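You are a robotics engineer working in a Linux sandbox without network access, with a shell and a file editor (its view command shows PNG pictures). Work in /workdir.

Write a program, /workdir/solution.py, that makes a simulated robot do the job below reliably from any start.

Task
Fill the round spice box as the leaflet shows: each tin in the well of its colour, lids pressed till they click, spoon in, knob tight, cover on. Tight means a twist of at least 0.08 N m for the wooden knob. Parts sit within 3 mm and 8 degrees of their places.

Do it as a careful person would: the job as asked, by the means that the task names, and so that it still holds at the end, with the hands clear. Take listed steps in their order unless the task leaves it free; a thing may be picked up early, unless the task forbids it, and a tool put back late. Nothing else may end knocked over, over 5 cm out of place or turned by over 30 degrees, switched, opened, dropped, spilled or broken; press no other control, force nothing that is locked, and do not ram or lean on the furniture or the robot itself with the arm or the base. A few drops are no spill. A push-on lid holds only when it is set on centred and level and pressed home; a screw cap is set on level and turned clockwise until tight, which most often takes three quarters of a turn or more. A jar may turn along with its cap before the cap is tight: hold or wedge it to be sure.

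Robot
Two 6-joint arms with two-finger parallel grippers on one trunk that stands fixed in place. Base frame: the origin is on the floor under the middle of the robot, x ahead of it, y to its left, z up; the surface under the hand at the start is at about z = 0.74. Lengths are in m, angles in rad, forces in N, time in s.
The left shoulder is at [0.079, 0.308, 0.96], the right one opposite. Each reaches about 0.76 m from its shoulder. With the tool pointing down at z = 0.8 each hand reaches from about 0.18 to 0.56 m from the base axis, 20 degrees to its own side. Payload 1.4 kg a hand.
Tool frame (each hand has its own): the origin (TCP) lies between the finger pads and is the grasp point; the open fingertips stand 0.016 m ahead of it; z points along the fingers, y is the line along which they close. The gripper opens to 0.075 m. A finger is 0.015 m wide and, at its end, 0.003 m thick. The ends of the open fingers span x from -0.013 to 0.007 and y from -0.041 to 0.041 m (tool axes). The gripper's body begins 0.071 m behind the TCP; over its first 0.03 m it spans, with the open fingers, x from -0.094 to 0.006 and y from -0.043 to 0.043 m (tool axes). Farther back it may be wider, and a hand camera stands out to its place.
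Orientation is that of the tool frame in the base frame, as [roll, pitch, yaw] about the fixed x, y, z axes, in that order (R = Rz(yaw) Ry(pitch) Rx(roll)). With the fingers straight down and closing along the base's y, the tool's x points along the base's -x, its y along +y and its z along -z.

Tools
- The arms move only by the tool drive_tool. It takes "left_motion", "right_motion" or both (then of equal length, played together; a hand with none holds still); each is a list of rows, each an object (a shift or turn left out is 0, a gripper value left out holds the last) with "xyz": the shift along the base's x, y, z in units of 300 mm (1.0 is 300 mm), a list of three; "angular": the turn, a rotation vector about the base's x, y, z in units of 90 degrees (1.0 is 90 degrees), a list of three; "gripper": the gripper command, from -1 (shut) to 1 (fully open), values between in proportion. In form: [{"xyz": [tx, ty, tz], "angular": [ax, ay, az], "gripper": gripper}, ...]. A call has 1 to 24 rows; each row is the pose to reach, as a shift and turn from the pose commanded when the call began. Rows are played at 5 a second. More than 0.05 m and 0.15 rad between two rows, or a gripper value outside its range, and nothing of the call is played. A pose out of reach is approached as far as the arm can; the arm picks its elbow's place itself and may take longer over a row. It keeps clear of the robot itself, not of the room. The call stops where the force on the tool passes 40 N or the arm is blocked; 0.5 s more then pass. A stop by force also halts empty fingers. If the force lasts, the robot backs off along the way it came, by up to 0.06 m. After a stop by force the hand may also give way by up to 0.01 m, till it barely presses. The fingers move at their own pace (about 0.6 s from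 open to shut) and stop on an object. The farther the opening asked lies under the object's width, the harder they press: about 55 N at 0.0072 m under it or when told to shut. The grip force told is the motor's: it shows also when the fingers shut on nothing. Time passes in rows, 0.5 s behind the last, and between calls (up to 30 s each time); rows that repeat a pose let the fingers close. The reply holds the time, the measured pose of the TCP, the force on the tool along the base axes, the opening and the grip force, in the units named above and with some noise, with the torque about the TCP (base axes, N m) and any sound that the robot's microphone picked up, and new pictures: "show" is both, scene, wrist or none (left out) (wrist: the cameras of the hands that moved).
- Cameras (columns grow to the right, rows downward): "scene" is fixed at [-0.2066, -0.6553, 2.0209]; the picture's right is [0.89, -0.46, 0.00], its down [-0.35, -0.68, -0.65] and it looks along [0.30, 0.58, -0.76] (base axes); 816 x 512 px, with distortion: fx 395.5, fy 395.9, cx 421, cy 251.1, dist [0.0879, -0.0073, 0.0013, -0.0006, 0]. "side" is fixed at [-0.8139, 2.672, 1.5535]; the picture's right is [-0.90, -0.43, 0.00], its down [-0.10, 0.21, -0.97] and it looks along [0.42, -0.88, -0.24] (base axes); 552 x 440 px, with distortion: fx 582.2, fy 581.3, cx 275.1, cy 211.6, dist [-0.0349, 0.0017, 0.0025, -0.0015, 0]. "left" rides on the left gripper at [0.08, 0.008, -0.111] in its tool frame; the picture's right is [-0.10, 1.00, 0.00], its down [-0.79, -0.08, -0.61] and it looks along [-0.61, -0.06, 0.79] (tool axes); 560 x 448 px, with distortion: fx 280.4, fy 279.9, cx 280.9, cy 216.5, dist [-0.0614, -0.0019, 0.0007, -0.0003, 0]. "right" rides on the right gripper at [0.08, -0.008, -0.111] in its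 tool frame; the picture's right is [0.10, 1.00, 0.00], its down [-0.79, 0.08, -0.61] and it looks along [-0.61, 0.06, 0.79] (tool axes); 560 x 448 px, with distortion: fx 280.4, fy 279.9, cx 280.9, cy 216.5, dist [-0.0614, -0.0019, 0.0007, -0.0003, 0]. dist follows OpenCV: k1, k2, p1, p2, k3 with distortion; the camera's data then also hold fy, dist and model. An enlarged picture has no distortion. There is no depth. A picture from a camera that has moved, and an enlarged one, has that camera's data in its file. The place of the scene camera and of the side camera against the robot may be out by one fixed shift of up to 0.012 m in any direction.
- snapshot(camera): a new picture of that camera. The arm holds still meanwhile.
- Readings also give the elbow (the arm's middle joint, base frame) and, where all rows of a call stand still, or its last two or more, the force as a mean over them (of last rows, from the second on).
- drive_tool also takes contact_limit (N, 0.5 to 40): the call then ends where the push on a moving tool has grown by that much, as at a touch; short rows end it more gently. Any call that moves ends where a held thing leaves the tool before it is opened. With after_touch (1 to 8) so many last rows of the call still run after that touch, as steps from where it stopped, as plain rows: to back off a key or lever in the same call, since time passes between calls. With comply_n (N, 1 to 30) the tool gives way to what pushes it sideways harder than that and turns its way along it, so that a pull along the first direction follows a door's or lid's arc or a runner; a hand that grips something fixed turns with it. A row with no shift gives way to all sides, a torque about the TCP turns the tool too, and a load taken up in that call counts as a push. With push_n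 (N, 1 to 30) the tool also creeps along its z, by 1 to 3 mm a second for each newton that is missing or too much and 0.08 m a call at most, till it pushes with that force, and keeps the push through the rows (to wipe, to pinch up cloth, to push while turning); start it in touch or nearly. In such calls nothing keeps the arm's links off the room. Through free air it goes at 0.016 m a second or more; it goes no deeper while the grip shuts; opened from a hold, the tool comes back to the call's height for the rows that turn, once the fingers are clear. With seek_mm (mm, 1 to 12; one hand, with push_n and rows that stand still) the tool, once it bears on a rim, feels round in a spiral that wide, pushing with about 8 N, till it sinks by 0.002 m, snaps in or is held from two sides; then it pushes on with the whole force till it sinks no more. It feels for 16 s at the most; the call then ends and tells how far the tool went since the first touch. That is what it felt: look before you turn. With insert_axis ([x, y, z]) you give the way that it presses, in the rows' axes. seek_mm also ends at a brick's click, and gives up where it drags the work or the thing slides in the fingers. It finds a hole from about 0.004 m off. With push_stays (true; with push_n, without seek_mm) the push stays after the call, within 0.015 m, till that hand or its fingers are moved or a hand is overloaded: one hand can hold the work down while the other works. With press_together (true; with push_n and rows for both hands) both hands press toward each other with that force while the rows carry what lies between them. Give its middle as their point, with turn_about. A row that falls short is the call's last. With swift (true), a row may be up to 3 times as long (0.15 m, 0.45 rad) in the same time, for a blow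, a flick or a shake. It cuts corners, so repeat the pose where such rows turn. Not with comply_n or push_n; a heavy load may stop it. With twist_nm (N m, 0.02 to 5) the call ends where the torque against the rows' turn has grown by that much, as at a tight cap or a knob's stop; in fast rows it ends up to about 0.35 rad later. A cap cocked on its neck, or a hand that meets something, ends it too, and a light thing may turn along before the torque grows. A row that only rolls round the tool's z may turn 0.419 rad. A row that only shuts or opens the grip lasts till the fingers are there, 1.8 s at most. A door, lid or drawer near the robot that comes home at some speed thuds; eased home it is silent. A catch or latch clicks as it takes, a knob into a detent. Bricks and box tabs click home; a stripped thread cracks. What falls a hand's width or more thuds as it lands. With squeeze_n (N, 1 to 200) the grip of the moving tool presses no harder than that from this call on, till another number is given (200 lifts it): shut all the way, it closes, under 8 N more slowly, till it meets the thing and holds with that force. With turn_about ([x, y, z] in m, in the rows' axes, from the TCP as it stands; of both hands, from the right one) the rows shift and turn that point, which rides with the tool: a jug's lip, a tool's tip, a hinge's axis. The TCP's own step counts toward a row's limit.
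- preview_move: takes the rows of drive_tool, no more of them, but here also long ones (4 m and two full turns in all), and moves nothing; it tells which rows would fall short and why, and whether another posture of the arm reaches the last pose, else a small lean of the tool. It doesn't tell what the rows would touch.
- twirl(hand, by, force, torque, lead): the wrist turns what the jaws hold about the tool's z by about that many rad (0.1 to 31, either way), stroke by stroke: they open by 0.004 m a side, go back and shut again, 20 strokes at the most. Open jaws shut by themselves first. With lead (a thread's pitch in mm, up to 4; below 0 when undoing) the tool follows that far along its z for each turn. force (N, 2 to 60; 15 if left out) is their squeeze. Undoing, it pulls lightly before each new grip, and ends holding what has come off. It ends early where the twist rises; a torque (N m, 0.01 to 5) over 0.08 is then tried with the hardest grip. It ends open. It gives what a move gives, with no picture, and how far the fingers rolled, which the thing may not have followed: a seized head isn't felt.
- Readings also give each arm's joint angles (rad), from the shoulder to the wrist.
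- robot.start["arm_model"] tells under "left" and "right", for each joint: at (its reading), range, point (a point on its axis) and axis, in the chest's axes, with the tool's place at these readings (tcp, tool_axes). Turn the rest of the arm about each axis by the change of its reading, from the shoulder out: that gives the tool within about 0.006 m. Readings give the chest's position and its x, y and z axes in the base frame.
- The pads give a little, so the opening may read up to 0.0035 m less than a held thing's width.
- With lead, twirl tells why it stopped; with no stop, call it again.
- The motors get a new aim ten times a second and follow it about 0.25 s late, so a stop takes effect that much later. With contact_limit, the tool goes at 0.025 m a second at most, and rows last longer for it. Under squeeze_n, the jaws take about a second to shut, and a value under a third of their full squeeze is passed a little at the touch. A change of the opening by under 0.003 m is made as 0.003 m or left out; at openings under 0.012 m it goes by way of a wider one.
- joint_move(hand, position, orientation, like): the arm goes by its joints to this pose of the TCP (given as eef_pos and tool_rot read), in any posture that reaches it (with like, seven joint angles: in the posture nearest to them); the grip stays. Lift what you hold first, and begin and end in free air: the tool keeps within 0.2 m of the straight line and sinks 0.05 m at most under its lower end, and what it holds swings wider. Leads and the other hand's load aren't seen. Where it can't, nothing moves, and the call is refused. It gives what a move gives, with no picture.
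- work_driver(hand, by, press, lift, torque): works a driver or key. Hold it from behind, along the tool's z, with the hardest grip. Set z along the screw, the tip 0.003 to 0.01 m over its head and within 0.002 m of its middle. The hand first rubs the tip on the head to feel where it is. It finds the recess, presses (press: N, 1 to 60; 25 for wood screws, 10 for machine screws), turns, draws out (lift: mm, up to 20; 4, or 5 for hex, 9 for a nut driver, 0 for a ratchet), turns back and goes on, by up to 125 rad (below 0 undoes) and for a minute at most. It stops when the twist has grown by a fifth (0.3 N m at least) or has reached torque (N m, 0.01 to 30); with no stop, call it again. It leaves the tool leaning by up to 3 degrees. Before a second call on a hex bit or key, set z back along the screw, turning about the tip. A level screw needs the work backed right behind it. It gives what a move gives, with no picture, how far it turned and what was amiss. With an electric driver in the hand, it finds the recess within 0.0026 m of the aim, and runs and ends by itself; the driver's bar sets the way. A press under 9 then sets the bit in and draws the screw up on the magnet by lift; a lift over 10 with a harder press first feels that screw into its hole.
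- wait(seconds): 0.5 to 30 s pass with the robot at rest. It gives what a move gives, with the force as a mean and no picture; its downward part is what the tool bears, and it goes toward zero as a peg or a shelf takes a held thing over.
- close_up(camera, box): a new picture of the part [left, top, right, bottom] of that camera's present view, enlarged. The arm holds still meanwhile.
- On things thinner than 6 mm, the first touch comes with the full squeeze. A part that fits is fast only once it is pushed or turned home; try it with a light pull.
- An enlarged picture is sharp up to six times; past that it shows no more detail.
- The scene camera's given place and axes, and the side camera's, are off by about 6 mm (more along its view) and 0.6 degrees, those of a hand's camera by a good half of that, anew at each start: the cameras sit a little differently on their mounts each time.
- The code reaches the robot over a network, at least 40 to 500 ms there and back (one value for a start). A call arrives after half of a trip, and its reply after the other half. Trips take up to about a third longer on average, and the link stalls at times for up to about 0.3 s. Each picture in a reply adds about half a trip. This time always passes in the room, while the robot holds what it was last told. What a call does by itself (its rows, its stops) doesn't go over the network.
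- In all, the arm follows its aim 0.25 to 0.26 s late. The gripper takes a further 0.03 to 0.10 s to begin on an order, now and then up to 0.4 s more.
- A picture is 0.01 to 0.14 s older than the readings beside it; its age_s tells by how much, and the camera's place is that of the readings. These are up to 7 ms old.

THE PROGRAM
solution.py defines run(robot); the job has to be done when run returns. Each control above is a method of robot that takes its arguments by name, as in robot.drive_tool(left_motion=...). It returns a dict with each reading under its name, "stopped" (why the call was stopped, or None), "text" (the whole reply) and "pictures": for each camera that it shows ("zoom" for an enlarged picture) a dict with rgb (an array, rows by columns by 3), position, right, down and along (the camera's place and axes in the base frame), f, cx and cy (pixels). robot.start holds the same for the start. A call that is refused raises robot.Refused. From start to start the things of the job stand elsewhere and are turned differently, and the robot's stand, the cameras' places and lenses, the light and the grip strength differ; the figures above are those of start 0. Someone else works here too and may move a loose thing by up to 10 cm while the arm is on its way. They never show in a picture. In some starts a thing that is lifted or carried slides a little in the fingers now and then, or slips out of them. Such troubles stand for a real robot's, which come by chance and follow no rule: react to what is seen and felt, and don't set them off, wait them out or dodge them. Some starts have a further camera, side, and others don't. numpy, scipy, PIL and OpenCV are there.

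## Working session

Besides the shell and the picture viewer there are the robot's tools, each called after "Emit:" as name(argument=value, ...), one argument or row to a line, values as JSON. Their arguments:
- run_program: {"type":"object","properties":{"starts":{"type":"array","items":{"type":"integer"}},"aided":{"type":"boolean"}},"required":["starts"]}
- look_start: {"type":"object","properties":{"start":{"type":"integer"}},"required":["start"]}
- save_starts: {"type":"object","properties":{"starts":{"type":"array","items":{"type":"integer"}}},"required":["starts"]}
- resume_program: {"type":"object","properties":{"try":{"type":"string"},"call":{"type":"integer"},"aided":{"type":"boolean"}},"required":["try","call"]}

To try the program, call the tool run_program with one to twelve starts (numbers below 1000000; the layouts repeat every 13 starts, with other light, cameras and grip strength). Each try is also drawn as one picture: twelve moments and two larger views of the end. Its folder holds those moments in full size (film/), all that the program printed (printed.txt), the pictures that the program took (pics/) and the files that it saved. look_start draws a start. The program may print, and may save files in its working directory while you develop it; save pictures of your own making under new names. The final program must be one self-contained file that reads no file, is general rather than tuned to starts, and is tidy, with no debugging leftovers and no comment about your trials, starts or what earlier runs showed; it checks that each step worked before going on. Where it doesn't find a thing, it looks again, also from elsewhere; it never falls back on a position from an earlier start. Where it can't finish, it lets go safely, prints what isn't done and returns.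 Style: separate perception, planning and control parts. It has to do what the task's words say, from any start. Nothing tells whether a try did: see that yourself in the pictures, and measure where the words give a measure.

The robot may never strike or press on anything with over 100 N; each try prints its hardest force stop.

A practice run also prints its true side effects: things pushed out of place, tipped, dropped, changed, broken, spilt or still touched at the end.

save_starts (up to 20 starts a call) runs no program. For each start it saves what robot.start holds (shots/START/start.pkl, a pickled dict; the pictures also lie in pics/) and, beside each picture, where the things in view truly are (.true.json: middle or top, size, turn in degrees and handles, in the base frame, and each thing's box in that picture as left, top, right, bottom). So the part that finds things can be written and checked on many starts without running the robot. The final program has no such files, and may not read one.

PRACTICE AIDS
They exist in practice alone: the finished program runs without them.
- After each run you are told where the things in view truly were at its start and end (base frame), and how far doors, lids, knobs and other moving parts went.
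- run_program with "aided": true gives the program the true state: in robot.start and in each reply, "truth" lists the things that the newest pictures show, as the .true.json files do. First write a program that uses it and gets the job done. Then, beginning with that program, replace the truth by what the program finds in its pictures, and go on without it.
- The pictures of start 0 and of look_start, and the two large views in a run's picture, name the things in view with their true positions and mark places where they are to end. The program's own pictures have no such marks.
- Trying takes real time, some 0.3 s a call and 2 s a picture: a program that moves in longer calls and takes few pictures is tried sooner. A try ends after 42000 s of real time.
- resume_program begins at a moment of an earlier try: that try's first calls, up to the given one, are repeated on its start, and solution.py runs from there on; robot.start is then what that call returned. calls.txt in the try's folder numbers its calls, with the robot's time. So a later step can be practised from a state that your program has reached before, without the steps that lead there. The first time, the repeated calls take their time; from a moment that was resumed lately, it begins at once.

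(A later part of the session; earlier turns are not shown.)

```bash
cd /workdir && cat src/20_fit.py
```

```text
# ======================================================================================
# Perception
# ======================================================================================

class View:
    """A picture, with the pose of its camera (x right, y down, z along)."""

    def __init__(self, picture, pose, tool=None, width=OPEN):
        self.picture, self.pose, self.tool, self.width = picture, pose, tool, width
        self.rgb = picture["rgb"]
        self.focal = np.array([picture["f"], picture.get("fy", picture["f"])])
        self.centre = np.array([picture["cx"], picture["cy"]])
        self.lens = np.array(picture.get("dist", np.zeros(5)), float)
        self.size = np.array(self.rgb.shape[1::-1])
        self.blurred = {}

    def pixels(self, points):
        seen = self.pose.local(points).astype(np.asarray(points).dtype)
        depth = np.maximum(seen[..., 2], 1e-3)
        x, y = seen[..., 0] / depth, seen[..., 1] / depth
        if self.lens.any():
            k1, k2, p1, p2, _ = self.lens.tolist()
            r2 = np.minimum(x * x + y * y, 2.5)
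            gain = 1 + r2 * (k1 + k2 * r2) + 2 * p1 * y + 2 * p2 * x
            x, y = x * gain + p2 * r2, y * gain + p1 * r2
        (fx, fy), (cx, cy) = self.focal.tolist(), self.centre.tolist()
        return np.stack([x * fx + cx, y * fy + cy], -1)

    def inside(self, points, border=4):
        pixels = self.pixels(points)
        return np.all((pixels > border) & (pixels < self.size - 1 - border), -1)

    def scale(self, point):
        """Pixels per metre at that point."""
        return self.focal[0] / max(self.pose.local(point)[2], 0.03)

    def shows(self, points, others=()):
        """Which points are in the picture, and hidden neither by the robot nor by others."""
        shown = self.inside(points)
        if others and shown.any():
            tubes = np.vstack([thing.tubes(thing.shape.solids) for thing in others])
            shown[shown] = ~behind_tubes(points[shown], self.pose.p, tubes, 0.0)
        if self.tool is not None and shown.any():
            shown[shown] = ~behind_hulls(self.tool.local(points[shown]), self.tool.local(self.pose.p),
                                         gripper_hulls(round(self.width, 3)))
            shown &= ~behind_hulls(points, self.pose.p, [STAND], -10 * MM)
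        return shown

    def rays(self, pixels):
        optics = np.array([[self.focal[0], 0, self.centre[0]], [0, self.focal[1], self.centre[1]],
                           [0, 0, 1]])
        flat = cv2.undistortPoints(np.reshape(pixels, (-1, 1, 2)).astype(float), optics, self.lens)
        return np.c_[flat[:, 0], np.ones(len(flat))] @ self.pose.R.T

    @cached_property
    def gripper_mask(self):
        """The pixels that show the gripper."""
        columns, rows = self.size // 4
        pixels = np.stack(np.meshgrid(np.arange(columns), np.arange(rows)), -1) * 4 + 1.5
        eye = self.tool.local(self.pose.p)
        hidden = behind_hulls(eye + self.rays(pixels) @ self.tool.R, eye,
                              gripper_hulls(round(self.width, 3)), 1.2 * MM)
        return cv2.resize(hidden.reshape(rows, columns).astype(np.uint8), tuple(self.size)) > 0

    def colours(self, points):
        return sample(cv2.GaussianBlur(self.rgb, (0, 0), 1.0), self.pixels(points)[None])[0] + 1.0

    @cached_property
    def warmth(self):
        """How far from white each pixel is; not a number on the gripper."""
        smooth = cv2.GaussianBlur(self.rgb.astype(np.float32), (0, 0), 1.0)
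        return np.where(self.gripper_mask, np.nan, 1 - smooth.min(2) / (smooth.max(2) + 20))

    def probe(self, image, points):
        """An image's values at rows of points; not a number outside the picture."""
        pixels = self.pixels(points).astype(np.float32)
        return cv2.remap(image, pixels, None, cv2.INTER_NEAREST, borderValue=np.nan)

    @cached_property
    def tone(self):
        """The picture on a scale where the grain is about even."""
        return cv2.GaussianBlur(16 * np.sqrt(self.rgb.astype(np.float32) + 4), (0, 0), 0.8)

    @cached_property
    def slopes(self):
        smooth = cv2.GaussianBlur(self.tone, (0, 0), 0.6)
        gx, gy = (cv2.Sobel(smooth, -1, *order, scale=1 / 8) for order in ((1, 0), (0, 1)))
        return (gx * gx - gy * gy).sum(2), 2 * (gx * gy).sum(2)

    @cached_property
    def grain(self):
        """The slope of tone that a plain surface shows."""
        return max(0.3, float(np.sqrt(np.percentile(np.hypot(*self.slopes), 40))))

    def edge_map(self, blur):
        """Edges of even strength, as harmonics of their direction, blurred by so many pixels."""
        if not self.blurred:
            power = np.hypot(*self.slopes) + 1e-9
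            weight = power / (cv2.dilate(power, np.ones((5, 5))) + (2.5 * self.grain) ** 2)
            if self.tool is not None:
                weight *= ~self.gripper_mask
            self.blurred[0] = weight[..., None] * harmonics(*(s / power for s in self.slopes))
        if blur not in self.blurred:
            self.blurred[blur] = cv2.GaussianBlur(self.blurred[0], (0, 0), blur) * math.hypot(1, blur)
        return self.blurred[blur]


def harmonics(cos2, sin2):
    return np.stack([cos2, sin2, 0.8 * (cos2 * cos2 - sin2 * sin2), 1.6 * cos2 * sin2], -1)


def sample(image, pixels):
    return cv2.remap(image, np.asarray(pixels, np.float32), None, cv2.INTER_LINEAR)


def behind_tubes(points, eye, tubes, slack):
    """Which points are hidden from the eye by upright tubes, these made thinner by slack."""
    ray = (eye - points)[:, None]
    start = points[:, None, :2] - tubes[:, :2]
    rise = np.where(np.abs(ray[..., 2]) < 1e-9, 1e-9, ray[..., 2])
    ends = [(z - points[:, 2:]) / rise for z in (tubes[:, 4] + slack, tubes[:, 5] - slack)]
    run = (ray[..., :2] ** 2).sum(-1) + 1e-12
    nearest = -(start * ray[..., :2]).sum(-1) / run
    miss = (start ** 2).sum(-1) - nearest ** 2 * run
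    outer = np.sqrt(np.maximum((tubes[:, 3] - slack) ** 2 - miss, 0) / run)
    inner = np.sqrt(np.maximum((tubes[:, 2] + slack) ** 2 * (tubes[:, 2] > 0) - miss, 0) / run)
    enter = np.maximum(np.maximum(np.minimum(*ends), nearest - outer), 0)
    leave = np.minimum(np.minimum(np.maximum(*ends), nearest + outer), 1)
    return ((enter < leave) & ((enter < nearest - inner) | (leave > nearest + inner))).any(1)


def behind_hulls(points, eye, hulls, margin=0.7 * MM):
    """Which points are hidden from the eye by convex bodies, these grown by the margin."""
    hidden = np.zeros(len(points), bool)
    for planes in hulls:
        rate = (eye - points) @ planes[:, :3].T + 1e-12
        crossing = (margin - planes[:, 3] - points @ planes[:, :3].T) / rate
        hidden |= (np.where(rate < 0, crossing, 0).max(1).clip(0)
                   < np.where(rate > 0, crossing, 1).min(1))
    return hidden


def outline(view, shape, pose, others=(), pitch=6):
    """The edges of a shape that the view shows: points so many pixels apart, and directions."""
    eye = pose.local(view.pose.p)
    points, along = shape.edges(eye, pitch / view.scale(pose.p))
    keep = ~behind_tubes(points, eye, shape.solids, 0.35 * MM)
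    points, along = pose.place(points[keep]), along[keep] @ pose.R.T
    keep = view.shows(points, others)
    return points[keep], along[keep]


def edge_normals(view, points, along):
    step = view.pixels(points + 1e-4 * along) - view.pixels(points)
    step /= np.linalg.norm(step, axis=1, keepdims=True) + 1e-12
    return np.c_[step[:, 1], -step[:, 0]]


def support(view, placings, normals, blur, all_round=False):
    """How well each placing (a set of points) of an outline lies on the picture's edges.  If all round,
    edges along the outline's main direction are not enough."""
    wanted = harmonics(normals[:, 0] ** 2 - normals[:, 1] ** 2, 2 * normals[:, 0] * normals[:, 1])
    found = sample(view.edge_map(blur), view.pixels(placings.astype(np.float32)))
    weights = [wanted / len(wanted)]
    if all_round:
        across = wanted[:, :2] @ wanted[:, :2].mean(0) < 0
        weights.append(1.6 * wanted * across[:, None] / max(across.sum(), 1))
    return (found.reshape(len(found), -1) @ np.float32(weights).reshape(len(weights), -1).T).min(1)


def nearest_edges(view, points, normals, span):
    """How far along its normal each point is from an edge (pixels), and how clear that edge is."""
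    steps = np.arange(-span - 1.5, span + 1.6, 0.5)
    across = view.pixels(points)[:, None] + steps[:, None] * normals[:, None]
    beside = np.c_[-normals[:, 1], normals[:, 0]][:, None]
    profile = sum(sample(view.tone, across + k * beside) for k in (-3, -1.5, 0, 1.5, 3)) / 5
    slope = np.linalg.norm(profile[:, 3:-1] - profile[:, 1:-3], axis=2)
    before, here, after = slope[:, :-2], slope[:, 1:-1], slope[:, 2:]
    place = steps[3:-3] + 0.25 * (before - after) / np.minimum(before - 2 * here + after, -1e-6)
    clear = ((here >= before) & (here > after)) * here ** 2 / (here ** 2 + (2 * view.grain) ** 2)
    best = np.arange(len(points)), np.argmax(clear / (1 + (steps[3:-3] / span) ** 2), 1)
    return np.clip(place[best], -span, span), clear[best]


def leeway(shift, rotation=0.0, axes=np.eye(3)):
    """How far a pose may be off (one standard deviation) along and about the given axes."""
    spread = np.zeros((6, 6))
    spread[:3, :3], spread[3:, 3:] = axes * shift, axes * rotation
    return spread


@dataclass
class Fit:
    pose: Pose
    match: float = 0.0      # share of the outline that lies on edges
    count: int = 0          # points of the outline that are in view

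    @property
    def weight(self):
        return self.match * self.count ** 0.3


def fit_outline(view, edges_at, guess, spread, pivot):
    """The pose near the guess whose outline, edges_at(pose), best fits the picture."""
    random = np.random.default_rng(0)

    def posed(u):
        step = spread @ u
        return Pose(pivot + step[:3] + turn(step[3:]) @ (guess.p - pivot), turn(step[3:]) @ guess.R)

    def linear(u):
        """The outline at u, its normals, and how its points move with u in space and in pixels."""
        points, along = edges_at(posed(u))
        if len(points) < 12:
            raise Unseen
        normals = edge_normals(view, points, along)
        lever = points - pivot - spread[:3] @ u
        moves = spread[:3].T[:, None] + np.cross(spread[3:].T[:, None], lever)
        rates = ((view.pixels(points + 0.01 * moves) - view.pixels(points)) * normals).sum(-1).T
        return points, normals, moves, 100 * rates

    def search(blurs):
        """A cloud of unlike poses, narrowed down on ever sharper edge maps."""
        best, cloud = np.zeros(6), None
        for blur in blurs:
            points, normals, moves, rates = linear(best)
            strength, modes = np.linalg.eigh(rates.T @ rates / len(rates))
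            if cloud is None and math.sqrt(strength[-1]) < blur / 2 and blur > 1:
                continue
            some = random.permutation(len(points))[:200]
            stride = modes / np.sqrt(strength / (0.8 * blur) ** 2 + 3)
            for grain in (0.8 * blur, 0.5 * blur):
                if cloud is None:
                    trial = 1.4 * random.normal(size=(2500, 6))
                else:
                    trial = np.vstack([cloud, np.repeat(cloud, 14, 0)
                                       + random.normal(size=(14 * len(cloud), 6)) @ stride.T])
                placings = points[some] + np.tensordot(trial - best, moves[:, some], 1)
                score = support(view, placings, normals[some], blur) - 0.004 * (trial ** 2).sum(1)
                trial = trial[np.argsort(-score)[:1000]]
                cells = np.round(trial @ modes * np.sqrt(np.abs(strength)) / grain)
                cloud = trial[np.sort(np.unique(cells, axis=0, return_index=True)[1])[:50]]
            best = cloud[0]
        return best

    def refine(u):
        for span in (3, 2, 1.5):
            points, normals, _, rates = linear(u)
            offset, clear = nearest_edges(view, points, normals, span)
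            step = np.zeros(6)
            for width in (span, 0.6 * span, 0.9):
                weight = clear / (1 + ((offset - rates @ step) / width) ** 2) ** 2
                normal = rates.T @ (rates * weight[:, None]) + np.eye(6)
                step = np.linalg.solve(normal, rates.T @ (weight * offset) - u)
            u = u + step
        return Fit(posed(u), np.mean(clear * (np.abs(offset - rates @ step) < 1.0)), len(points))

    fits = [Fit(guess)]
    for blurs in (8, 4, 2, 1), (2, 1), ():
        with suppress(Unseen):
            fits.append(refine(search(blurs)))
    return max(fits, key=lambda fit: fit.weight)


class Unseen(Exception):
    """Too little of an outline is in view."""


def without_spin(spread, axis):
    return np.vstack([spread[:3], spread[3:] - np.outer(axis, axis @ spread[3:])])


def fit_shape(view, shape, guess, spread, others=()):
    if not shape.has_yaw:
        spread = without_spin(spread, guess.axis)
    return fit_outline(view, lambda pose: outline(view, shape, pose, others), guess, spread,
                       guess.place(shape.height / 2 * UP))


def fit_assembly(view, base, parts, guess, spread, others=()):
    """Fits a base as one body with the parts that are fitted to it."""
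    members = [Thing(thing.shape, guess @ base.pose.inverse() @ thing.pose) for thing in (base, *parts)]
    pieces = [outline(view, thing.shape, thing.pose, [*others, *(set(members) - {thing})])
              for thing in members]
    points, along = (np.vstack(piece) for piece in zip(*pieces))
    points, along = guess.local(points), along @ guess.R
    if not base.shape.has_yaw:
        spread = without_spin(spread, guess.axis)
    return fit_outline(view, lambda pose: (pose.place(points), along @ pose.R.T), guess, spread,
                       guess.place(base.shape.height * UP))


def fit_fingers(view, width):
    """Where the open fingers are, in a view whose own frame is the tool's."""
    points, along = [], []
    for a, b in zip(FINGER_OUTLINE, FINGER_OUTLINE[1:]):
        length = np.linalg.norm(b - a)
        shares = np.linspace(0.15, 0.85, 4 + int(length / (1.5 * MM)))[:, None]
        for mirror in ((1, 1, 1), (1, -1, 1)):
            points.append((a + shares * (b - a) + (0, width / 2, 0)) * mirror)
            along.append(np.tile((b - a) / length * mirror, (len(shares), 1)))
    points, along = np.vstack(points), np.vstack(along)
    return fit_outline(view, lambda pose: (pose.place(points), along), Pose(),
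                       leeway(3.5 * MM, 0.15 * DEG), np.zeros(3))
```

```bash
cd /workdir && cat src/22_find.py
```

```text
SEARCHED = np.array([[0.12, -0.8], [0.92, 0.8]])   # corners of the part of the counter in reach
SURE = 0.62                                         # the match from which a fit is believed
SPICES = {"turmeric": (150, 100, 22), "chili": (130, 42, 28), "salt": (150, 128, 108),
          "mint": (48, 68, 33), "cumin": (145, 66, 20), "mustard": (48, 39, 30),
          "coriander": (48, 64, 88)}


def grid(low, high, pitch, z=0.0):
    x, y = np.meshgrid(*(np.arange(a + pitch / 2, b, pitch) for a, b in zip(low, high)))
    return np.c_[x.ravel(), y.ravel(), np.full(x.size, z)]


PLACES = np.array([place for place in grid(*SEARCHED, 0.03, COUNTER) if place[0] > 0.18
                   and min(apart(place, base) for base in ARM_BASE.values()) < 0.75])


def clarity(view):
    """How surely the view shows a part at each of the places."""
    part = np.array([0.027 * level(k * np.pi / 3) + k % 2 * 0.04 * UP for k in range(6)])
    shown = view.shows((PLACES[:, None] + part).reshape(-1, 3)).reshape(len(PLACES), -1).all(1)
    return shown * np.interp(np.linalg.norm(PLACES - view.pose.p, axis=1), (0.4, 0.7), (0.75, 0))


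def rests(shape, toppled):
    """The poses in which a part may rest at the origin of the counter."""
    return [pose for lean in (shape.leans if toppled else (0,))
            for pose in shape.restings((COUNTER + 3 * MM) * UP, lean)]


def scan(view, shape, poses, blur=1, area=SEARCHED):
    """Where the view may show that shape in one of the poses, shifted over an area of the counter.
    Gives (score, pose), best first."""
    tile = 0.08
    places, scores, kinds = [], [], []
    for centre, rest in product(grid(*area, tile), poses):
        pose = rest.moved(centre)
        scale = view.scale(pose.p)
        if not 400 < scale < 2500 or not view.inside(pose.p, -0.7 * tile * scale):
            continue
        eye = pose.local(view.pose.p)
        points, along = shape.edges(eye, max(3 / scale, shape.radius / 6))
        keep = ~behind_tubes(points, eye, shape.solids, 0.35 * MM)
        points, along = pose.place(points[keep]), along[keep] @ pose.R.T
        shifts = grid((-tile / 2,) * 2, (tile / 2,) * 2, min(4 * MM * blur, 1.7 * blur / scale))
        places.append(centre + shifts)
        scores.append(support(view, points + shifts[:, None], edge_normals(view, points, along), blur,
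                              all_round=True))
        kinds += [rest] * len(shifts)
    found = []
    if places:
        places, scores = np.vstack(places), np.concatenate(scores)
        while len(found) < 14 and scores.max() > 0:
            best = scores.argmax()
            found.append((scores[best], kinds[best].moved(places[best])))
            scores[apart(places.T, places[best]) < max(shape.radius, 0.02)] = 0
    return found


def fit_loose(view, shape, pose, others, shift=6 * MM, askew=False):
    """Fits a part that rests near the pose.  A lid may lie askew, and a toppled tin either way round."""
    askew = askew or shape is LID or np.sin(pose.lean) > 0.1
    flipped = pose @ Pose(shape.height * UP, DOWN)
    fits = [fit_shape(view, shape, guess, leeway(shift, (7 if askew else 1) * DEG), others)
            for guess in ((pose, flipped) if shape is TIN and pose.lean > 60 * DEG else (pose,))]
    return max((fit_shape(view, shape, fit.pose, leeway(1.5 * MM, 1.5 * DEG), others) for fit in fits),
               key=lambda fit: fit.weight)


def fit_nearest(view, thing, searches, others):
    """Fits a part by ever wider searches, each a guess and its leeway, until a fit is good.  A later
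    one has to be clearly better, for it is easily drawn to the bolder edges of something else."""
    best = Fit(thing.pose)
    for guess, spread in searches:
        if best.match < 0.7:
            fit = fit_shape(view, thing.shape, guess, spread, others)
            fit = fit_shape(view, thing.shape, fit.pose, spread / 3, others)
            best = fit if fit.match > 1.15 * best.match else best
    return best


def fit_held(view, thing, others):
    """Fits a part between the fingers, where it may have slid or swung."""
    spread = leeway(np.array([2, 1, 2]) * MM, np.array([1, 4, 1]) * DEG, view.tool.R)
    if thing.shape is SPOON:    # too slim to show how far away it is
        ray = thing.pose.p - view.pose.p
        spread[:3] -= 0.85 * np.outer(ray, ray @ spread[:3]) / (ray @ ray)
    return fit_nearest(view, thing, [(thing.pose, k * spread) for k in (0.3, 1, 2.5)], others)


def fit_seated(view, thing, depth, others):
    """Fits a part in its seat of that depth, or stuck on its way in."""
    searches = [(thing.pose.raised(share * depth), leeway(size * MM, 1.5 * size * DEG))
                for share, size in ((0, 0.7), (0, 2), (0.5, 4), (1, 4))]
    return fit_nearest(view, thing, searches, others)


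def sits(fit, seat):
    return (fit.match > 0.53 and np.linalg.norm(fit.pose.p - seat.p) < 2.8 * MM
            and fit.pose.axis @ seat.axis > np.cos(5 * DEG))


def believable(view, shape, fit, others):
    """Whether a fit shows most of a part, with edges all round, in a pose in which it can rest."""
    if fit.count <= max(40, 0.6 * len(outline(View(view.picture, view.pose), shape, fit.pose)[0])):
        return False
    points, along = outline(view, shape, fit.pose, others)
    evenly = np.unique(view.pixels(points) // 6, axis=0, return_index=True)[1]
    points, normals = points[evenly], edge_normals(view, points, along)[evenly]
    offset, clear = nearest_edges(view, points, normals, 1.5)
    note("believe", shape, fit, np.mean(clear * (np.abs(offset) < 1)), support(view, points[None], normals, 1, all_round=True)[0])  #D
    needed = 0.79 if shape is TIN and fit.pose.lean > 10 * DEG else 0.53    # side-on, it is like any corner
    return (np.abs(shape.leans - fit.pose.lean).min() < (35 if shape in (LID, TIN) else 15) * DEG
            and np.mean(clear * (np.abs(offset) < 1)) > needed
            and support(view, points[None], normals, 1, all_round=True) > 0.5)


def identify(view, guess, others, askew):
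    """The part that the view shows where one is guessed: that one, or another of about its size."""
    guesses, ray = [guess], guess.middle - view.pose.p
    for shape, lean in (TIN, 0), (HOLDER, 0), (KNOB, 0), (KNOB, np.pi), (LID, 0):
        middle = view.pose.p + ray * (COUNTER + 3 * MM + shape.height / 2 - view.pose.p[2]) / ray[2]
        if guess.shape is not COVER and (shape is not guess.shape or abs(guess.pose.lean - lean) > DEG):
            guesses.append(Thing(shape, shape.resting(middle - shape.height / 2 * UP, lean)))
    best_match, best = SURE, None
    for thing in guesses:
        fit = fit_loose(view, thing.shape, thing.pose, others, askew=askew and thing.shape is TIN)
        if fit.match > best_match and believable(view, thing.shape, fit, others):
            best_match, best = fit.match, Thing(thing.shape, fit.pose)
    if best is not None and best.shape is TIN:
        best.colour = tin_colour(view, best.pose, others)
    return best if best is None or best.shape is not TIN or best.colour is not None else None


def tin_colour(view, pose, others):
    """The colour of a tin's wall near the rim, above its label."""
    wall = np.array([radius * MM * level(angle) + z * MM * UP for radius in (23, 25.2)
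                     for z in (35, 37, 39) for angle in np.linspace(0, 2 * np.pi, 40)])
    wall = pose.place(wall[~behind_tubes(wall, pose.local(view.pose.p), TIN.solids, 0.0)])
    wall = wall[view.shows(wall, others)]
    return np.median(view.colours(wall), 0) if len(wall) > 30 else None


def well_colours(views):
    """The colour of each well's floor, from views given with the box's pose in them."""
    floor = grid((-0.021, -0.021), (0.021, 0.021), 3 * MM, 0.8 * MM)
    floor = floor[np.hypot(*floor[:, :2].T) < 0.021]
    samples = [[np.full(3, 128.0)] for _ in WELL_SEATS]
    for view, pose in views:
        for found, seat in zip(samples, WELL_SEATS):
            points = (pose @ seat).place(floor)
            found.extend(view.colours(points)[view.shows(points, [Thing(BOX, pose)])])
    return [np.median(found, 0) for found in samples]


def colour_gaps(colours, others):
    """Squared differences between colours, mostly by hue."""
    def traits(rgb):
        total = np.sum(rgb, 1, keepdims=True)
        return np.c_[np.diff(rgb, axis=1) / total, 0.08 * np.log(total)]

    return ((traits(np.array(colours))[:, None] - traits(np.array(others))) ** 2).sum(2)


def name_colours(colours):
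    """A different spice for each colour."""
    return [list(SPICES)[k] for k in
            linear_sum_assignment(colour_gaps(colours, list(SPICES.values())))[1]]


def roughness(views, places):
    """How strong the edges are that the views show round each place; infinite if none shows it."""
    disc = np.array([radius * level(angle) for radius in (0.012, 0.024, 0.036)
                     for angle in np.linspace(0, 2 * np.pi, 12, endpoint=False)])
    spread = np.array([np.ptp(view.probe(view.warmth, places[:, None] + disc), axis=1)
                       for view in views])
    return np.ma.median(np.ma.masked_invalid(spread), 0).filled(np.inf)


def spot_box(view):
    """The fit of the box, up to sixths of a turn."""
    guesses = [found for yaw in (0, 15, 30, 45)
               for found in scan(view, BOX, [Pose(COUNTER * UP, turn(yaw * DEG * UP))], 3)[:2]]
    guesses.sort(key=lambda found: -found[0])
    return max((fit_shape(view, BOX, pose, leeway(10 * MM, 3.5 * DEG)) for _, pose in guesses[:4]),
               key=lambda fit: fit.match * fit.count, default=Fit(Pose()))


def sixths(pose):
    """The poses of the box that differ only in where the spoon's hole is."""
    return [pose @ Pose(R=turn(k * 60 * DEG * UP)) for k in range(6)]


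def true_sixth(views):
    """Which of the sixths has the spoon's dark hole, from views given with the box's pose in them."""
    light = []
    for view, pose in views:
        holes = np.array([turned.place(np.r_[SPOON_HOLE, 29] * MM) for turned in sixths(pose)])
        light.append(np.where(view.shows(holes), view.colours(holes).sum(1), np.inf))
    return np.median(light, 0).argmin()


def spot_moved(view, base, parts, others):
    """The best fit of a box or cover, with its parts, within a hand's width of where it was."""
    area = base.pose.p[:2] + [[-0.12], [0.12]]
    yaws = (0, -9, 9, -18, 18, -27, 27) if base.shape.has_yaw else (0,)
    fits = [fit_assembly(view, base, parts, pose.moved(0, yaw * DEG * UP), leeway(6 * MM, 3 * DEG), others)
            for _, pose in scan(view, base.shape, [Pose(base.pose.p * UP, base.pose.R)], 3, area)[:2]
            for yaw in yaws]
    return max((fit for fit in fits if fit.count > 150 and lies_flat(fit.pose)),
               key=lambda fit: fit.match, default=Fit(base.pose))


def lies_flat(pose):
    return pose.lean < 5 * DEG and abs(pose.p[2] - COUNTER - 4 * MM) < 16 * MM


def spot_leaflet(views, box):
    """The pose of the leaflet behind the box: an outline with white paper inside it."""
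    sides = list(zip(SHEET, np.roll(SHEET, -1, 0)))
    border = np.vstack([np.linspace(a, b, 18)[1:-1] for a, b in sides])
    outward = np.repeat([(a + b) / 2 - SHEET.mean(0) for a, b in sides], 16, 0)
    outward /= np.linalg.norm(outward, axis=1, keepdims=True)
    best = Pose(box.p + (0.22, 0, 0))
    for span, pitch in (0.15, 12 * MM), (12 * MM, 3 * MM):
        places, found = grid(best.p[:2] - span, best.p[:2] + span, pitch, COUNTER), []
        for yaw in best.yaw + 3 * np.arange(-span, span, pitch):
            outer, inner = (places[:, None] + (border + way * (3 * MM + pitch / 2) * outward) @ turn(yaw * UP).T
                            for way in (1, -1))
            steps = [view.probe(view.warmth, outer) - view.probe(view.warmth, inner) for view in views]
            score = np.nansum(np.clip(steps, -0.15, 0.15), (0, 2))
            found.append((score.max(), Pose(places[score.argmax()], turn(yaw * UP))))
        best = max(found, key=lambda item: item[0])[1]
    return best


def solve_offsets(sightings, box):
    """The offsets of each arm's joints and the turn of its camera that make all sightings agree.

    A sighting is (hand, joint readings, pose of the box in the tool frame).  Also gives the box."""
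    spread = np.r_[np.tile([0.5, 0.4, 0.4, 2.2, 2.2, 2.2, 0.4, 0.4, 0.4], 2) * DEG, 0.05, 0.05, 1.0]

    def unpack(u):
        x = u * spread
        errors = {hand: (part[:6], Pose(PINCH - turn(part[6:]) @ PINCH, turn(part[6:])))
                  for hand, part in zip(ARM_BASE, (x[:9], x[9:18]))}
        return errors, Pose((*(box.p[:2] + x[18:20]), COUNTER), turn((box.yaw + x[20]) * UP))

    def misfit(u):
        errors, pose = unpack(u)
        parts = [u]
        for hand, joints, seen in sightings:
            found = forward(hand, joints + errors[hand][0]) @ errors[hand][1] @ seen
            parts += [(found.p - pose.p) / MM, turn_of(found.R @ pose.R.T) / (0.3 * DEG)]
        return np.concatenate(parts)

    return unpack(least_squares(misfit, np.zeros(21), loss="soft_l1", f_scale=2.5).x)
```

```bash
cd /workdir && cat src/30_plan.py
```

```text
# ======================================================================================
# Planning
# ======================================================================================

class Trouble(Exception):
    """A step did not work."""


def nearness(point):
    return np.exp(-(apart(PLACES.T, point) / 0.13) ** 2)


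class Scene:
    """What is known of the counter."""

    def __init__(self):
        self.floor = COUNTER
        self.things = []
        self.leaflet = Pose((1, 0, COUNTER))    # out of reach until more is known
        self.views = []     # wide pictures of the counter
        self.vacated = []   # places where parts stood level
        self.misses = []    # grips that failed, each with its place
        self.doubts = np.ones(len(PLACES))  # how much a look at each place is worth

    def without(self, *left_out):
        """The things whose place is known, but for these."""
        return [thing for thing in self.things
                if thing not in left_out and not (thing.seat or thing).lost]

    def apart_from(self, part):
        return self.without() if part is None else self.without(part, *self.fitted(part))

    def of(self, shape):
        return [thing for thing in self.without() if thing.shape is shape]

    def loose(self, shape):
        return [thing for thing in self.of(shape) if thing.seat is None]

    def count(self, shape):
        """How many of a kind have been seen, lost ones too."""
        return sum(thing.shape is shape for thing in self.things)

    def may_lie(self, shape):
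        """Whether a part of that kind is missed, and may be lying on its side."""
        return len(self.of(shape)) < {KNOB: 1, TIN: self.count(TIN)}.get(shape, 0)

    def fitted(self, base):
        return [thing for thing in self.things if thing.seat is base]

    @property
    def box(self):
        return self.things[0]

    def obstacles(self, left_out=None):
        tubes = [thing.tubes(thing.shape.bulk) for thing in self.apart_from(left_out)]
        return Obstacles(np.vstack([np.zeros((0, 6)), *tubes]), self.floor, self.leaflet)

    def admits(self, thing):
        """Whether a part can be there: near the robot, and not a drawing on the leaflet."""
        x, y, _ = self.leaflet.local(thing.middle)
        return (min(apart(thing.middle, base) for base in ARM_BASE.values()) < 0.8
                and (x < 0.08 or abs(y) > SHEET[1, 1]))

    def explains(self, guess):
        """Whether a known thing is where a part is thought to be seen."""
        return any(apart(guess.middle, thing.middle)
                   < max(thing.shape.radius + guess.shape.radius - 0.02, 0.02)
                   for thing in self.without())

    def enter(self, found):
        """Adds a part that was seen, or takes it for a known one that was moved there."""
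        if any(apart(found.pose.p, thing.pose.p) < 0.03 for thing in self.of(found.shape)):
            return
        kind = [thing for thing in self.things if thing.shape is found.shape]
        movable = [thing for thing in kind if thing.seat is None]
        if found.shape is LID or len(kind) < PARTS[found.shape]:
            self.things.append(found)
            if found.shape is TIN:
                for tin, name in zip(kind + [found], name_colours([t.colour for t in kind + [found]])):
                    tin.name = name
        elif found.shape is TIN and movable:
            gaps = colour_gaps([found.colour], [tin.colour for tin in movable])[0]
            self.move(movable[gaps.argmin()], found.pose)
        elif movable:
            self.move(movable[0], found.pose)

    def lose(self, thing):
        thing.lost = True
        self.doubts += nearness(thing.pose.p)

    def take_up(self, thing):
        if thing.pose.lean < 2 * DEG and thing.seat is None and thing.pose.p[2] < COUNTER + 15 * MM:
            self.vacated.append(thing.pose.p)
        thing.seat = None

    def move(self, thing, pose):
        """Gives a thing a new pose; what is fitted to it goes along."""
        for part in self.fitted(thing):
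            part.pose = pose @ thing.pose.inverse() @ part.pose
        thing.pose, thing.lost = pose, False

    def free_spots(self, thing):
        """Flat places where a part can be put down for a new grip, each with how rough it looks."""
        centre = self.box.pose.p[:2]
        places = grid(centre - (0.18, 0.55), centre + (0.2, 0.55), 0.02, COUNTER + 3 * MM)
        rough = np.r_[roughness(self.views, places), np.full(len(self.vacated), 0.04)]
        places = np.vstack([places, *self.vacated])
        obstacles = self.obstacles(thing)
        gaps = np.minimum(obstacles.fixed_gaps(places),
                          (apart(places.T[:, :, None], obstacles.tubes.T) - obstacles.tubes[:, 3]).min(1))
        keep = (gaps > max(thing.shape.radius, 0.025) + 0.017) & (rough < 0.16)
        return places[keep], rough[keep]


@dataclass
class Obstacles:
    """Upright tubes on the counter, the counter, the leaflet and the robot's own stand."""
    tubes: np.ndarray
    floor: float
    leaflet: Pose

    def fixed_gaps(self, points):
        stand = (points @ STAND[:, :3].T + STAND[:, 3]).max(1)
        posts = apart(np.abs(points.T), ARM_BASE["left"]) - POST
        leaflet = (self.leaflet.local(points) @ LEAFLET[:, :3].T + LEAFLET[:, 3]).max(1) - 8 * MM
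        return np.minimum.reduce([stand, posts, leaflet])

    def gaps(self, points):
        x, y, z = points.T
        gaps = np.minimum(z - self.floor, self.fixed_gaps(points))
        low = np.flatnonzero(z < self.tubes[:, 5].max(initial=0) + 0.03)
        if len(low):
            middle = points[low].mean(0)
            span = apart(points[low].T, middle).max() + 0.03
            near = self.tubes[apart(self.tubes.T, middle) < span + self.tubes[:, 3]]
            radius = np.hypot(x[low, None] - near[:, 0], y[low, None] - near[:, 1])
            beside = np.maximum(radius - near[:, 3], near[:, 2] - radius)
            gaps[low] = np.minimum(gaps[low], np.maximum(beside, z[low, None] - near[:, 5])
                                   .min(1, initial=1.0))
        return gaps

    def room(self, tool, width, load=None):
        """The least gap to the gripper and its load.  Far from the fingertips, gaps count less."""
        skin = gripper_skin(round(width, 3))
        room = np.min(self.gaps(tool.place(skin)) - 0.09 * np.maximum(0, -10 * MM - skin[:, 2]))
        return room if load is None else min(room, self.gaps(tool.place(load)).min())


def joint_room(hand, pose):
    """How far (rad) the arm is from its limits at that pose; below zero if it can't get there."""
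    q = inverse(hand, pose)
    room = np.minimum(q - JOINT_LOW, JOINT_HIGH - q) - JOINT_RESERVE
    wrist = pose.p - pose.R @ TCP_FROM_WRIST
    return min(room.min(), 10 * (apart(wrist, ARM_BASE[hand]) - 0.09))


def tool_axes(azimuth, tilt):
    """Fingers down, then tilted toward the azimuth, with the camera on the side they come from."""
    return turn(azimuth * UP) @ turn((0, -tilt, 0)) @ DOWN


def sweep(hand, start, goal):
    """Poses on an arc round the arm's base, on which the hand turns the way that its joints allow."""
    ends = []
    for pose in (start, goal):
        offset = pose.p - ARM_BASE[hand]
        course = inverse(hand, pose)[0]
        azimuth = course + wrap(heading(pose.R[:, 1]) - np.pi / 2 - course)
        ends.append((np.array([heading(offset), np.hypot(*offset[:2]), offset[2], azimuth]),
                     Pose(R=turn(-azimuth * UP) @ pose.R)))
    (a, lean_a), (b, lean_b) = ends
    count = 2 + int(np.abs((b - a) * (25, 50, 50, 6)).sum())
    poses = []
    for share in np.linspace(0, 1, count):
        course, radius, z, azimuth = a + share * (b - a)
        poses.append(Pose(ARM_BASE[hand] + radius * level(course) + z * UP,
                          turn(azimuth * UP) @ lean_a.toward(lean_b, share).R))
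    return poses


def line(start, goal):
    count = 2 + int(np.linalg.norm(goal.p - start.p) / 0.01)
    return [start.toward(goal, share) for share in np.linspace(0, 1, count)]


def spin(hand, start, pivot, angle, obstacles):
    """Poses that turn the tool about the upright through a point, by the angle or as far as it can."""
    poses = [start]
    for turned in np.linspace(0, angle, 2 + int(abs(angle) / (5 * DEG)))[1:]:
        pose = Pose(pivot, turn(turned * UP)) @ Pose(-pivot) @ start
        if (joint_room(hand, pose) < min(0, joint_room(hand, poses[-1]))
                or obstacles.room(pose, 50 * MM) < 8 * MM):
            break
        poses.append(pose)
    return poses


def steadied(path):
    """A path of joint angles with the same end, but without the slightest turns back."""
    path = np.array(path)
    for k in range(len(path) - 2, -1, -1):
        path[k] = np.clip(path[k + 1], path[k] - 0.25 * DEG, path[k] + 0.25 * DEG)
    return path


def drawn_in(hand, pose, radius):
    """The pose, shifted toward the arm's base until it is within that radius."""
    return pose.moved(max(0, apart(pose.p, ARM_BASE[hand]) - radius) * level(heading(ARM_BASE[hand] - pose.p)))


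def route(hand, start, goal, obstacles, width, load=None):
    """The shortest clear way between two poses, in legs: up, across (drawn in if need be) and down."""
    farthest = max(apart(pose.p, ARM_BASE[hand]) for pose in (start, goal))
    best_merit, best = -16 * MM, None
    for rise, tuck in sorted(product(np.arange(0, 0.22, 0.01), (0, 0.04, 0.08, 0.13, 0.2)), key=sum):
        height = min(start.p[2], goal.p[2]) + rise
        first, last = (pose.raised(max(0, height - pose.p[2])) for pose in (start, goal))
        near, far = (drawn_in(hand, pose, farthest - tuck) for pose in (first, last))
        across, merit = line(first, near)[:-1] + sweep(hand, near, far)[1:-1] + line(far, last)[1:], 0.0
        for k in np.argsort(np.arange(len(across)) * 0.618 % 1):
            reach = joint_room(hand, across[k]) + 3 * DEG if k else np.inf
            merit = min(merit, 0.18 * reach, obstacles.room(across[k], width, load) - 14 * MM)
            if merit <= best_merit:
                break
        else:
            best_merit, best = merit, (line(start, first), across, line(last, goal))
        if best_merit == 0:
            break
    if best is None:
        raise Trouble(f"no clear way for the {hand} arm")
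    return [leg for leg in best if leg is best[1] or abs(leg[0].p[2] - leg[-1].p[2]) > 0]


def stance(hand, course, radius):
    """A tool pose high above the counter; the course counts outward on the arm's own side."""
    course *= np.sign(ARM_BASE[hand][1])
    return Pose(ARM_BASE[hand] + radius * level(course) + 0.02 * UP,
                tool_axes(course, np.interp(radius, (0.26, 0.42), (0, 20 * DEG))))


def viewpoints(hand, target, distances, obstacles, turns=(0, -35, 35, -70, 70), asides=(0,)):
    """Tool poses in reach from which the camera sees the target beyond the fingertips."""
    course = heading(target - ARM_BASE[hand])
    for distance, twist, tilt, aside in product(distances, turns, (10, 0, 20, 30, -12, 40), asides):
        R = tool_axes(course + twist * DEG, tilt * DEG)
        sight = np.array([-0.27, aside, 1.0])
        pose = Pose(target - R @ (LENS + distance * sight / np.linalg.norm(sight)), R)
        if joint_room(hand, pose) > 2 * DEG and obstacles.room(pose, OPEN) > 25 * MM:
            yield pose


def spread_out(hand, poses, count):
    """Some of the poses whose joint angles differ much, in an order that keeps the way short."""
    if not poses:
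        return []
    joints = np.array([inverse(hand, pose) for pose in poses]) * (1.5, 1, 1, 1, 1.5, 0.6)
    gaps = np.linalg.norm(joints[:, None] - joints, axis=2)
    chosen = [0]
    while len(chosen) < min(count, len(poses)):
        chosen.append(int(gaps[chosen].min(0).argmax()))
    order = [chosen.pop(0)]
    while chosen:
        order.append(chosen.pop(int(gaps[order[-1], chosen].argmin())))
    return [poses[k] for k in order]


TILTS = np.array([15, 8, 22, 0, 28, -10, 34, -20, -30, 40, -40, 46, 51, 55, 59]) * DEG
TUMBLE = 80 * DEG                       # how far one grip can turn a part over
REACHING, RELEASING = 16 * MM, 7 * MM   # how much wider than a part the fingers open


@dataclass
class Hold:
    """How a kind of part is gripped and fitted."""
    height: float       # of the pinch over the part's foot
    width: float        # across the pinch
    squeeze: float
    weight: float
    depth: float        # how far the part goes into its seat
    hover: float        # how high over its seat it is brought first
    lean: float = 2 * DEG   # how level it has to go in
    yaws: tuple = tuple(np.arange(0, 360, 10) * DEG)        # turns about its axis to take it at
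    tilts: tuple = tuple(TILTS[np.abs(TILTS) < 35 * DEG])   # tilts to fit it at


HOLDS = {TIN: Hold(34 * MM, 50 * MM, 35, 0.6, 24 * MM, 48 * MM),
         LID: Hold(17.5 * MM, 15 * MM, 200, 0.2, 5 * MM, 29 * MM),
         SPOON: Hold(53 * MM, 5.5 * MM, 25, 0.0, 24 * MM, 48 * MM,
                     yaws=tuple(np.arange(-30, 31, 10) * DEG)),
         KNOB: Hold(21 * MM, 30 * MM, 30, 0.1, 11 * MM, 35 * MM,
                    tilts=tuple(np.array([15, 22, 28, 34]) * DEG)),
         COVER: Hold(72 * MM, 30 * MM, 200, 2.0, 8 * MM, 58 * MM, lean=1.2 * DEG)}


class Grip(NamedTuple):
    """A way to hold a part: the hand, its tilt against the part's axis, and the side it comes from."""
    hand: str
    tilt: float
    side: float = 0.0

    def in_hand(self, shape):
        """The pose of the part in the tool frame."""
        R = tool_axes(self.side, self.tilt).T
        return Pose(PINCH - R @ (HOLDS[shape].height * UP), R)


def grips(shape, tilts, lean=0.0):
    """The grips on a part that leans so far in which the tool has those tilts."""
    leans = (lean, -lean) if lean > TOPPLED else (0.0,)
    sides = (0.0, np.pi) if shape.has_yaw else (0.0,)
    return [Grip(hand, wrap(tilt + lean), side)
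            for hand, tilt, lean, side in product(ARM_BASE, tilts, leans, sides)]


def best_tool(hand, shape, pose, in_hand, obstacles, fitting=False, near=None, daring=0.0):
    """The best tool pose that takes or fits a part at that pose, up to a yaw, and its merit.

    daring: the share of the margins of reach and room that may be given up."""
    hold, best_merit, best = HOLDS[shape], -np.inf, None
    for yaw in (0.0,) if fitting and shape.has_yaw else hold.yaws:
        tool = pose @ Pose(R=turn(yaw * UP)) @ in_hand.inverse()
        reach = min(joint_room(hand, tool),
                    joint_room(hand, tool.raised(max(hold.hover, 0.04))) + 3 * DEG)
        if reach < -4 * DEG * daring:
            continue
        joints = inverse(hand, tool) / DEG
        merit = (np.interp(reach / DEG, (-4, 0, 12), (-10, 0, 4.8)) - 0.15 * max(abs(joints[0]) - 55, 0)
                 - 0.07 * max(58 - joints[2], 0) - 0.03 * sum(abs(joints[4:])))
        if shape.has_yaw:
            merit -= 0.1 * abs(yaw) / DEG
        if near is not None:
            merit -= 0.1 * np.linalg.norm(turn_of(tool.R @ near.R.T)) / DEG
        if merit + 9 > best_merit:
            width = hold.width + (RELEASING if fitting else REACHING)
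            room = obstacles.room(tool.raised(6 * MM), width) / MM
            hidden = behind_hulls(pose.place(shape.skin[::3]), tool.place(LENS) + 0.045 * UP, [STAND])
            merit += min(room, 9) - 2 * max(0, 4 - room) - 20 * hidden.mean()
            if room > 1 - 8 * daring and merit > best_merit:
                best_merit, best = merit, tool
    return best_merit, best


def plan_grip(scene, thing, seat, daring=0.0):
    """The grip to take a part with, and the pose to regrip it at if no grip suits both how it lies
    and its seat.  A toppled part is stood up, or else turned so that the next grip can do that."""
    shape, obstacles = thing.shape, scene.obstacles(thing)
    obstacles.floor = min(obstacles.floor, shape.lowest(thing.pose))

    def merits(pose, candidates, fitting=False):
        rated = {}
        for grip in candidates:
            if abs(abs(grip.tilt) - pose.lean) < TILTS.max() + 2 * DEG:
                merit, tool = best_tool(grip.hand, shape, pose, grip.in_hand(shape), obstacles, fitting,
                                        daring=daring)
                if tool is not None:
                    rated[grip] = merit - 0.004 * (math.asin(-tool.R[2, 0]) / DEG - 13) ** 2
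        return rated

    def best_of(first, second):
        return max(((first[grip] + second[grip], grip) for grip in first if grip in second),
                   default=(-np.inf, None))

    def onward(pose, place):
        """The merit of the next grip, once the part rests in that pose."""
        if pose.lean < TOPPLED:
            return best_of(merits(pose, fitting), fitting)[0]
        again = merits(pose, grips(shape, TILTS, pose.lean))
        return max(best_of(again, merits(spot, again))[0]
                   for spot in shape.restings(place, max(0, pose.lean - TUMBLE)))

    lean = thing.pose.lean
    taking = merits(thing.pose, grips(shape, TILTS, lean))
    missed = [grip for grip, place in scene.misses if apart(place, thing.pose.p) < 15 * MM]
    taking = {grip: merit - 8 * missed.count(grip) for grip, merit in taking.items()}
    fitting = merits(seat, grips(shape, HOLDS[shape].tilts), fitting=True)
    if grip := best_of(taking, fitting)[1]:
        return grip, None
    places, rough = scene.free_spots(thing)
    costs = 60 * rough + 8 * (apart(places.T, thing.pose.p) + apart(places.T, seat.p))
    for goal in (max(0, lean - TUMBLE), lean) if lean > TOPPLED else (0,):
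        options = []
        spots = ((k, spot) for k in np.argsort(costs) for spot in shape.restings(places[k], goal))
        for k, spot in islice(spots, 1000 if taking and fitting else 0):
            merit, grip = best_of(taking, merits(spot, taking))
            if grip and (merit := merit + onward(shape.settled(spot), places[k])) > -np.inf:
                options.append((merit - costs[k], (grip, spot)))
            if len(options) == (24 if goal else 6):
                break
        if options:
            return max(options, key=lambda option: option[0])[1]
    if not daring:
        return plan_grip(scene, thing, seat, daring=0.7)
    raise Trouble(f"the {thing} or its seat is out of reach")


def plan_drag(scene, hand, lid):
    """The first and last tool pose that draw a lid toward the arm, with the shut fingertips hooked behind
    its stud.  The hand is rolled on its side, in which way it reaches farthest."""
    obstacles = scene.obstacles(lid)
    for twist, tilt, roll in product((0, -8, 8, -16, 16, -24, 24), range(48, 69, 4), (90, -90)):
        course = heading(lid.pose.p - ARM_BASE[hand]) + twist * DEG
        R = tool_axes(course, tilt * DEG) @ turn(roll * DEG * UP)
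        first = Pose(lid.pose.p + (13 * level(course) + 20 * UP - 16 * R[:, 2]) * MM, R)
        last, load = first.moved(-0.07 * level(course)), first.local(lid.pose.place(LID.skin))
        if (min(joint_room(hand, first), joint_room(hand, first.raised(0.03))) > 6 * DEG
                and all(obstacles.room(pose.raised(12 * MM), 0, load) > 5 * MM for pose in line(first, last))):
            return first, last
    raise Trouble("a lid is out of reach")


def resting_place(scene, hand, thing, in_hand):
    """The pose on the nearest flat spot in which that hand can put down what it holds."""
    places, rough = scene.free_spots(thing)
    shape, obstacles = thing.shape, scene.obstacles(thing)
    for lean, k in product(shape.leans, np.argsort(60 * rough + 16 * apart(places.T, thing.pose.p))):
        for spot in shape.restings(places[k], lean):
            if best_tool(hand, shape, spot, in_hand, obstacles)[0] > 3:
                return spot
    raise Trouble(f"no spot to put the {thing} down")


def best_steps(effect, error, doubts):
    """The joint steps that best remove an error, given how unsure each joint's steps are.

    effect and error are in units of the tolerance."""
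    best_cost, best = error @ error, np.zeros(6)
    for used in product(*[(False, True) if np.isfinite(doubt) else (False,) for doubt in doubts]):
        used = np.array(used)
        if used.any():
            part, step = effect[:, used], np.zeros(6)
            step[used] = np.linalg.solve(part.T @ part + np.eye(used.sum()) / (4 * DEG) ** 2,
                                         part.T @ error)
            cost = (np.sum((error - effect @ step) ** 2) + np.sum((part * doubts[used]) ** 2)
                    + np.sum((0.2 * effect * step) ** 2))
            if cost < best_cost:
                best_cost, best = cost, step
    return best
```

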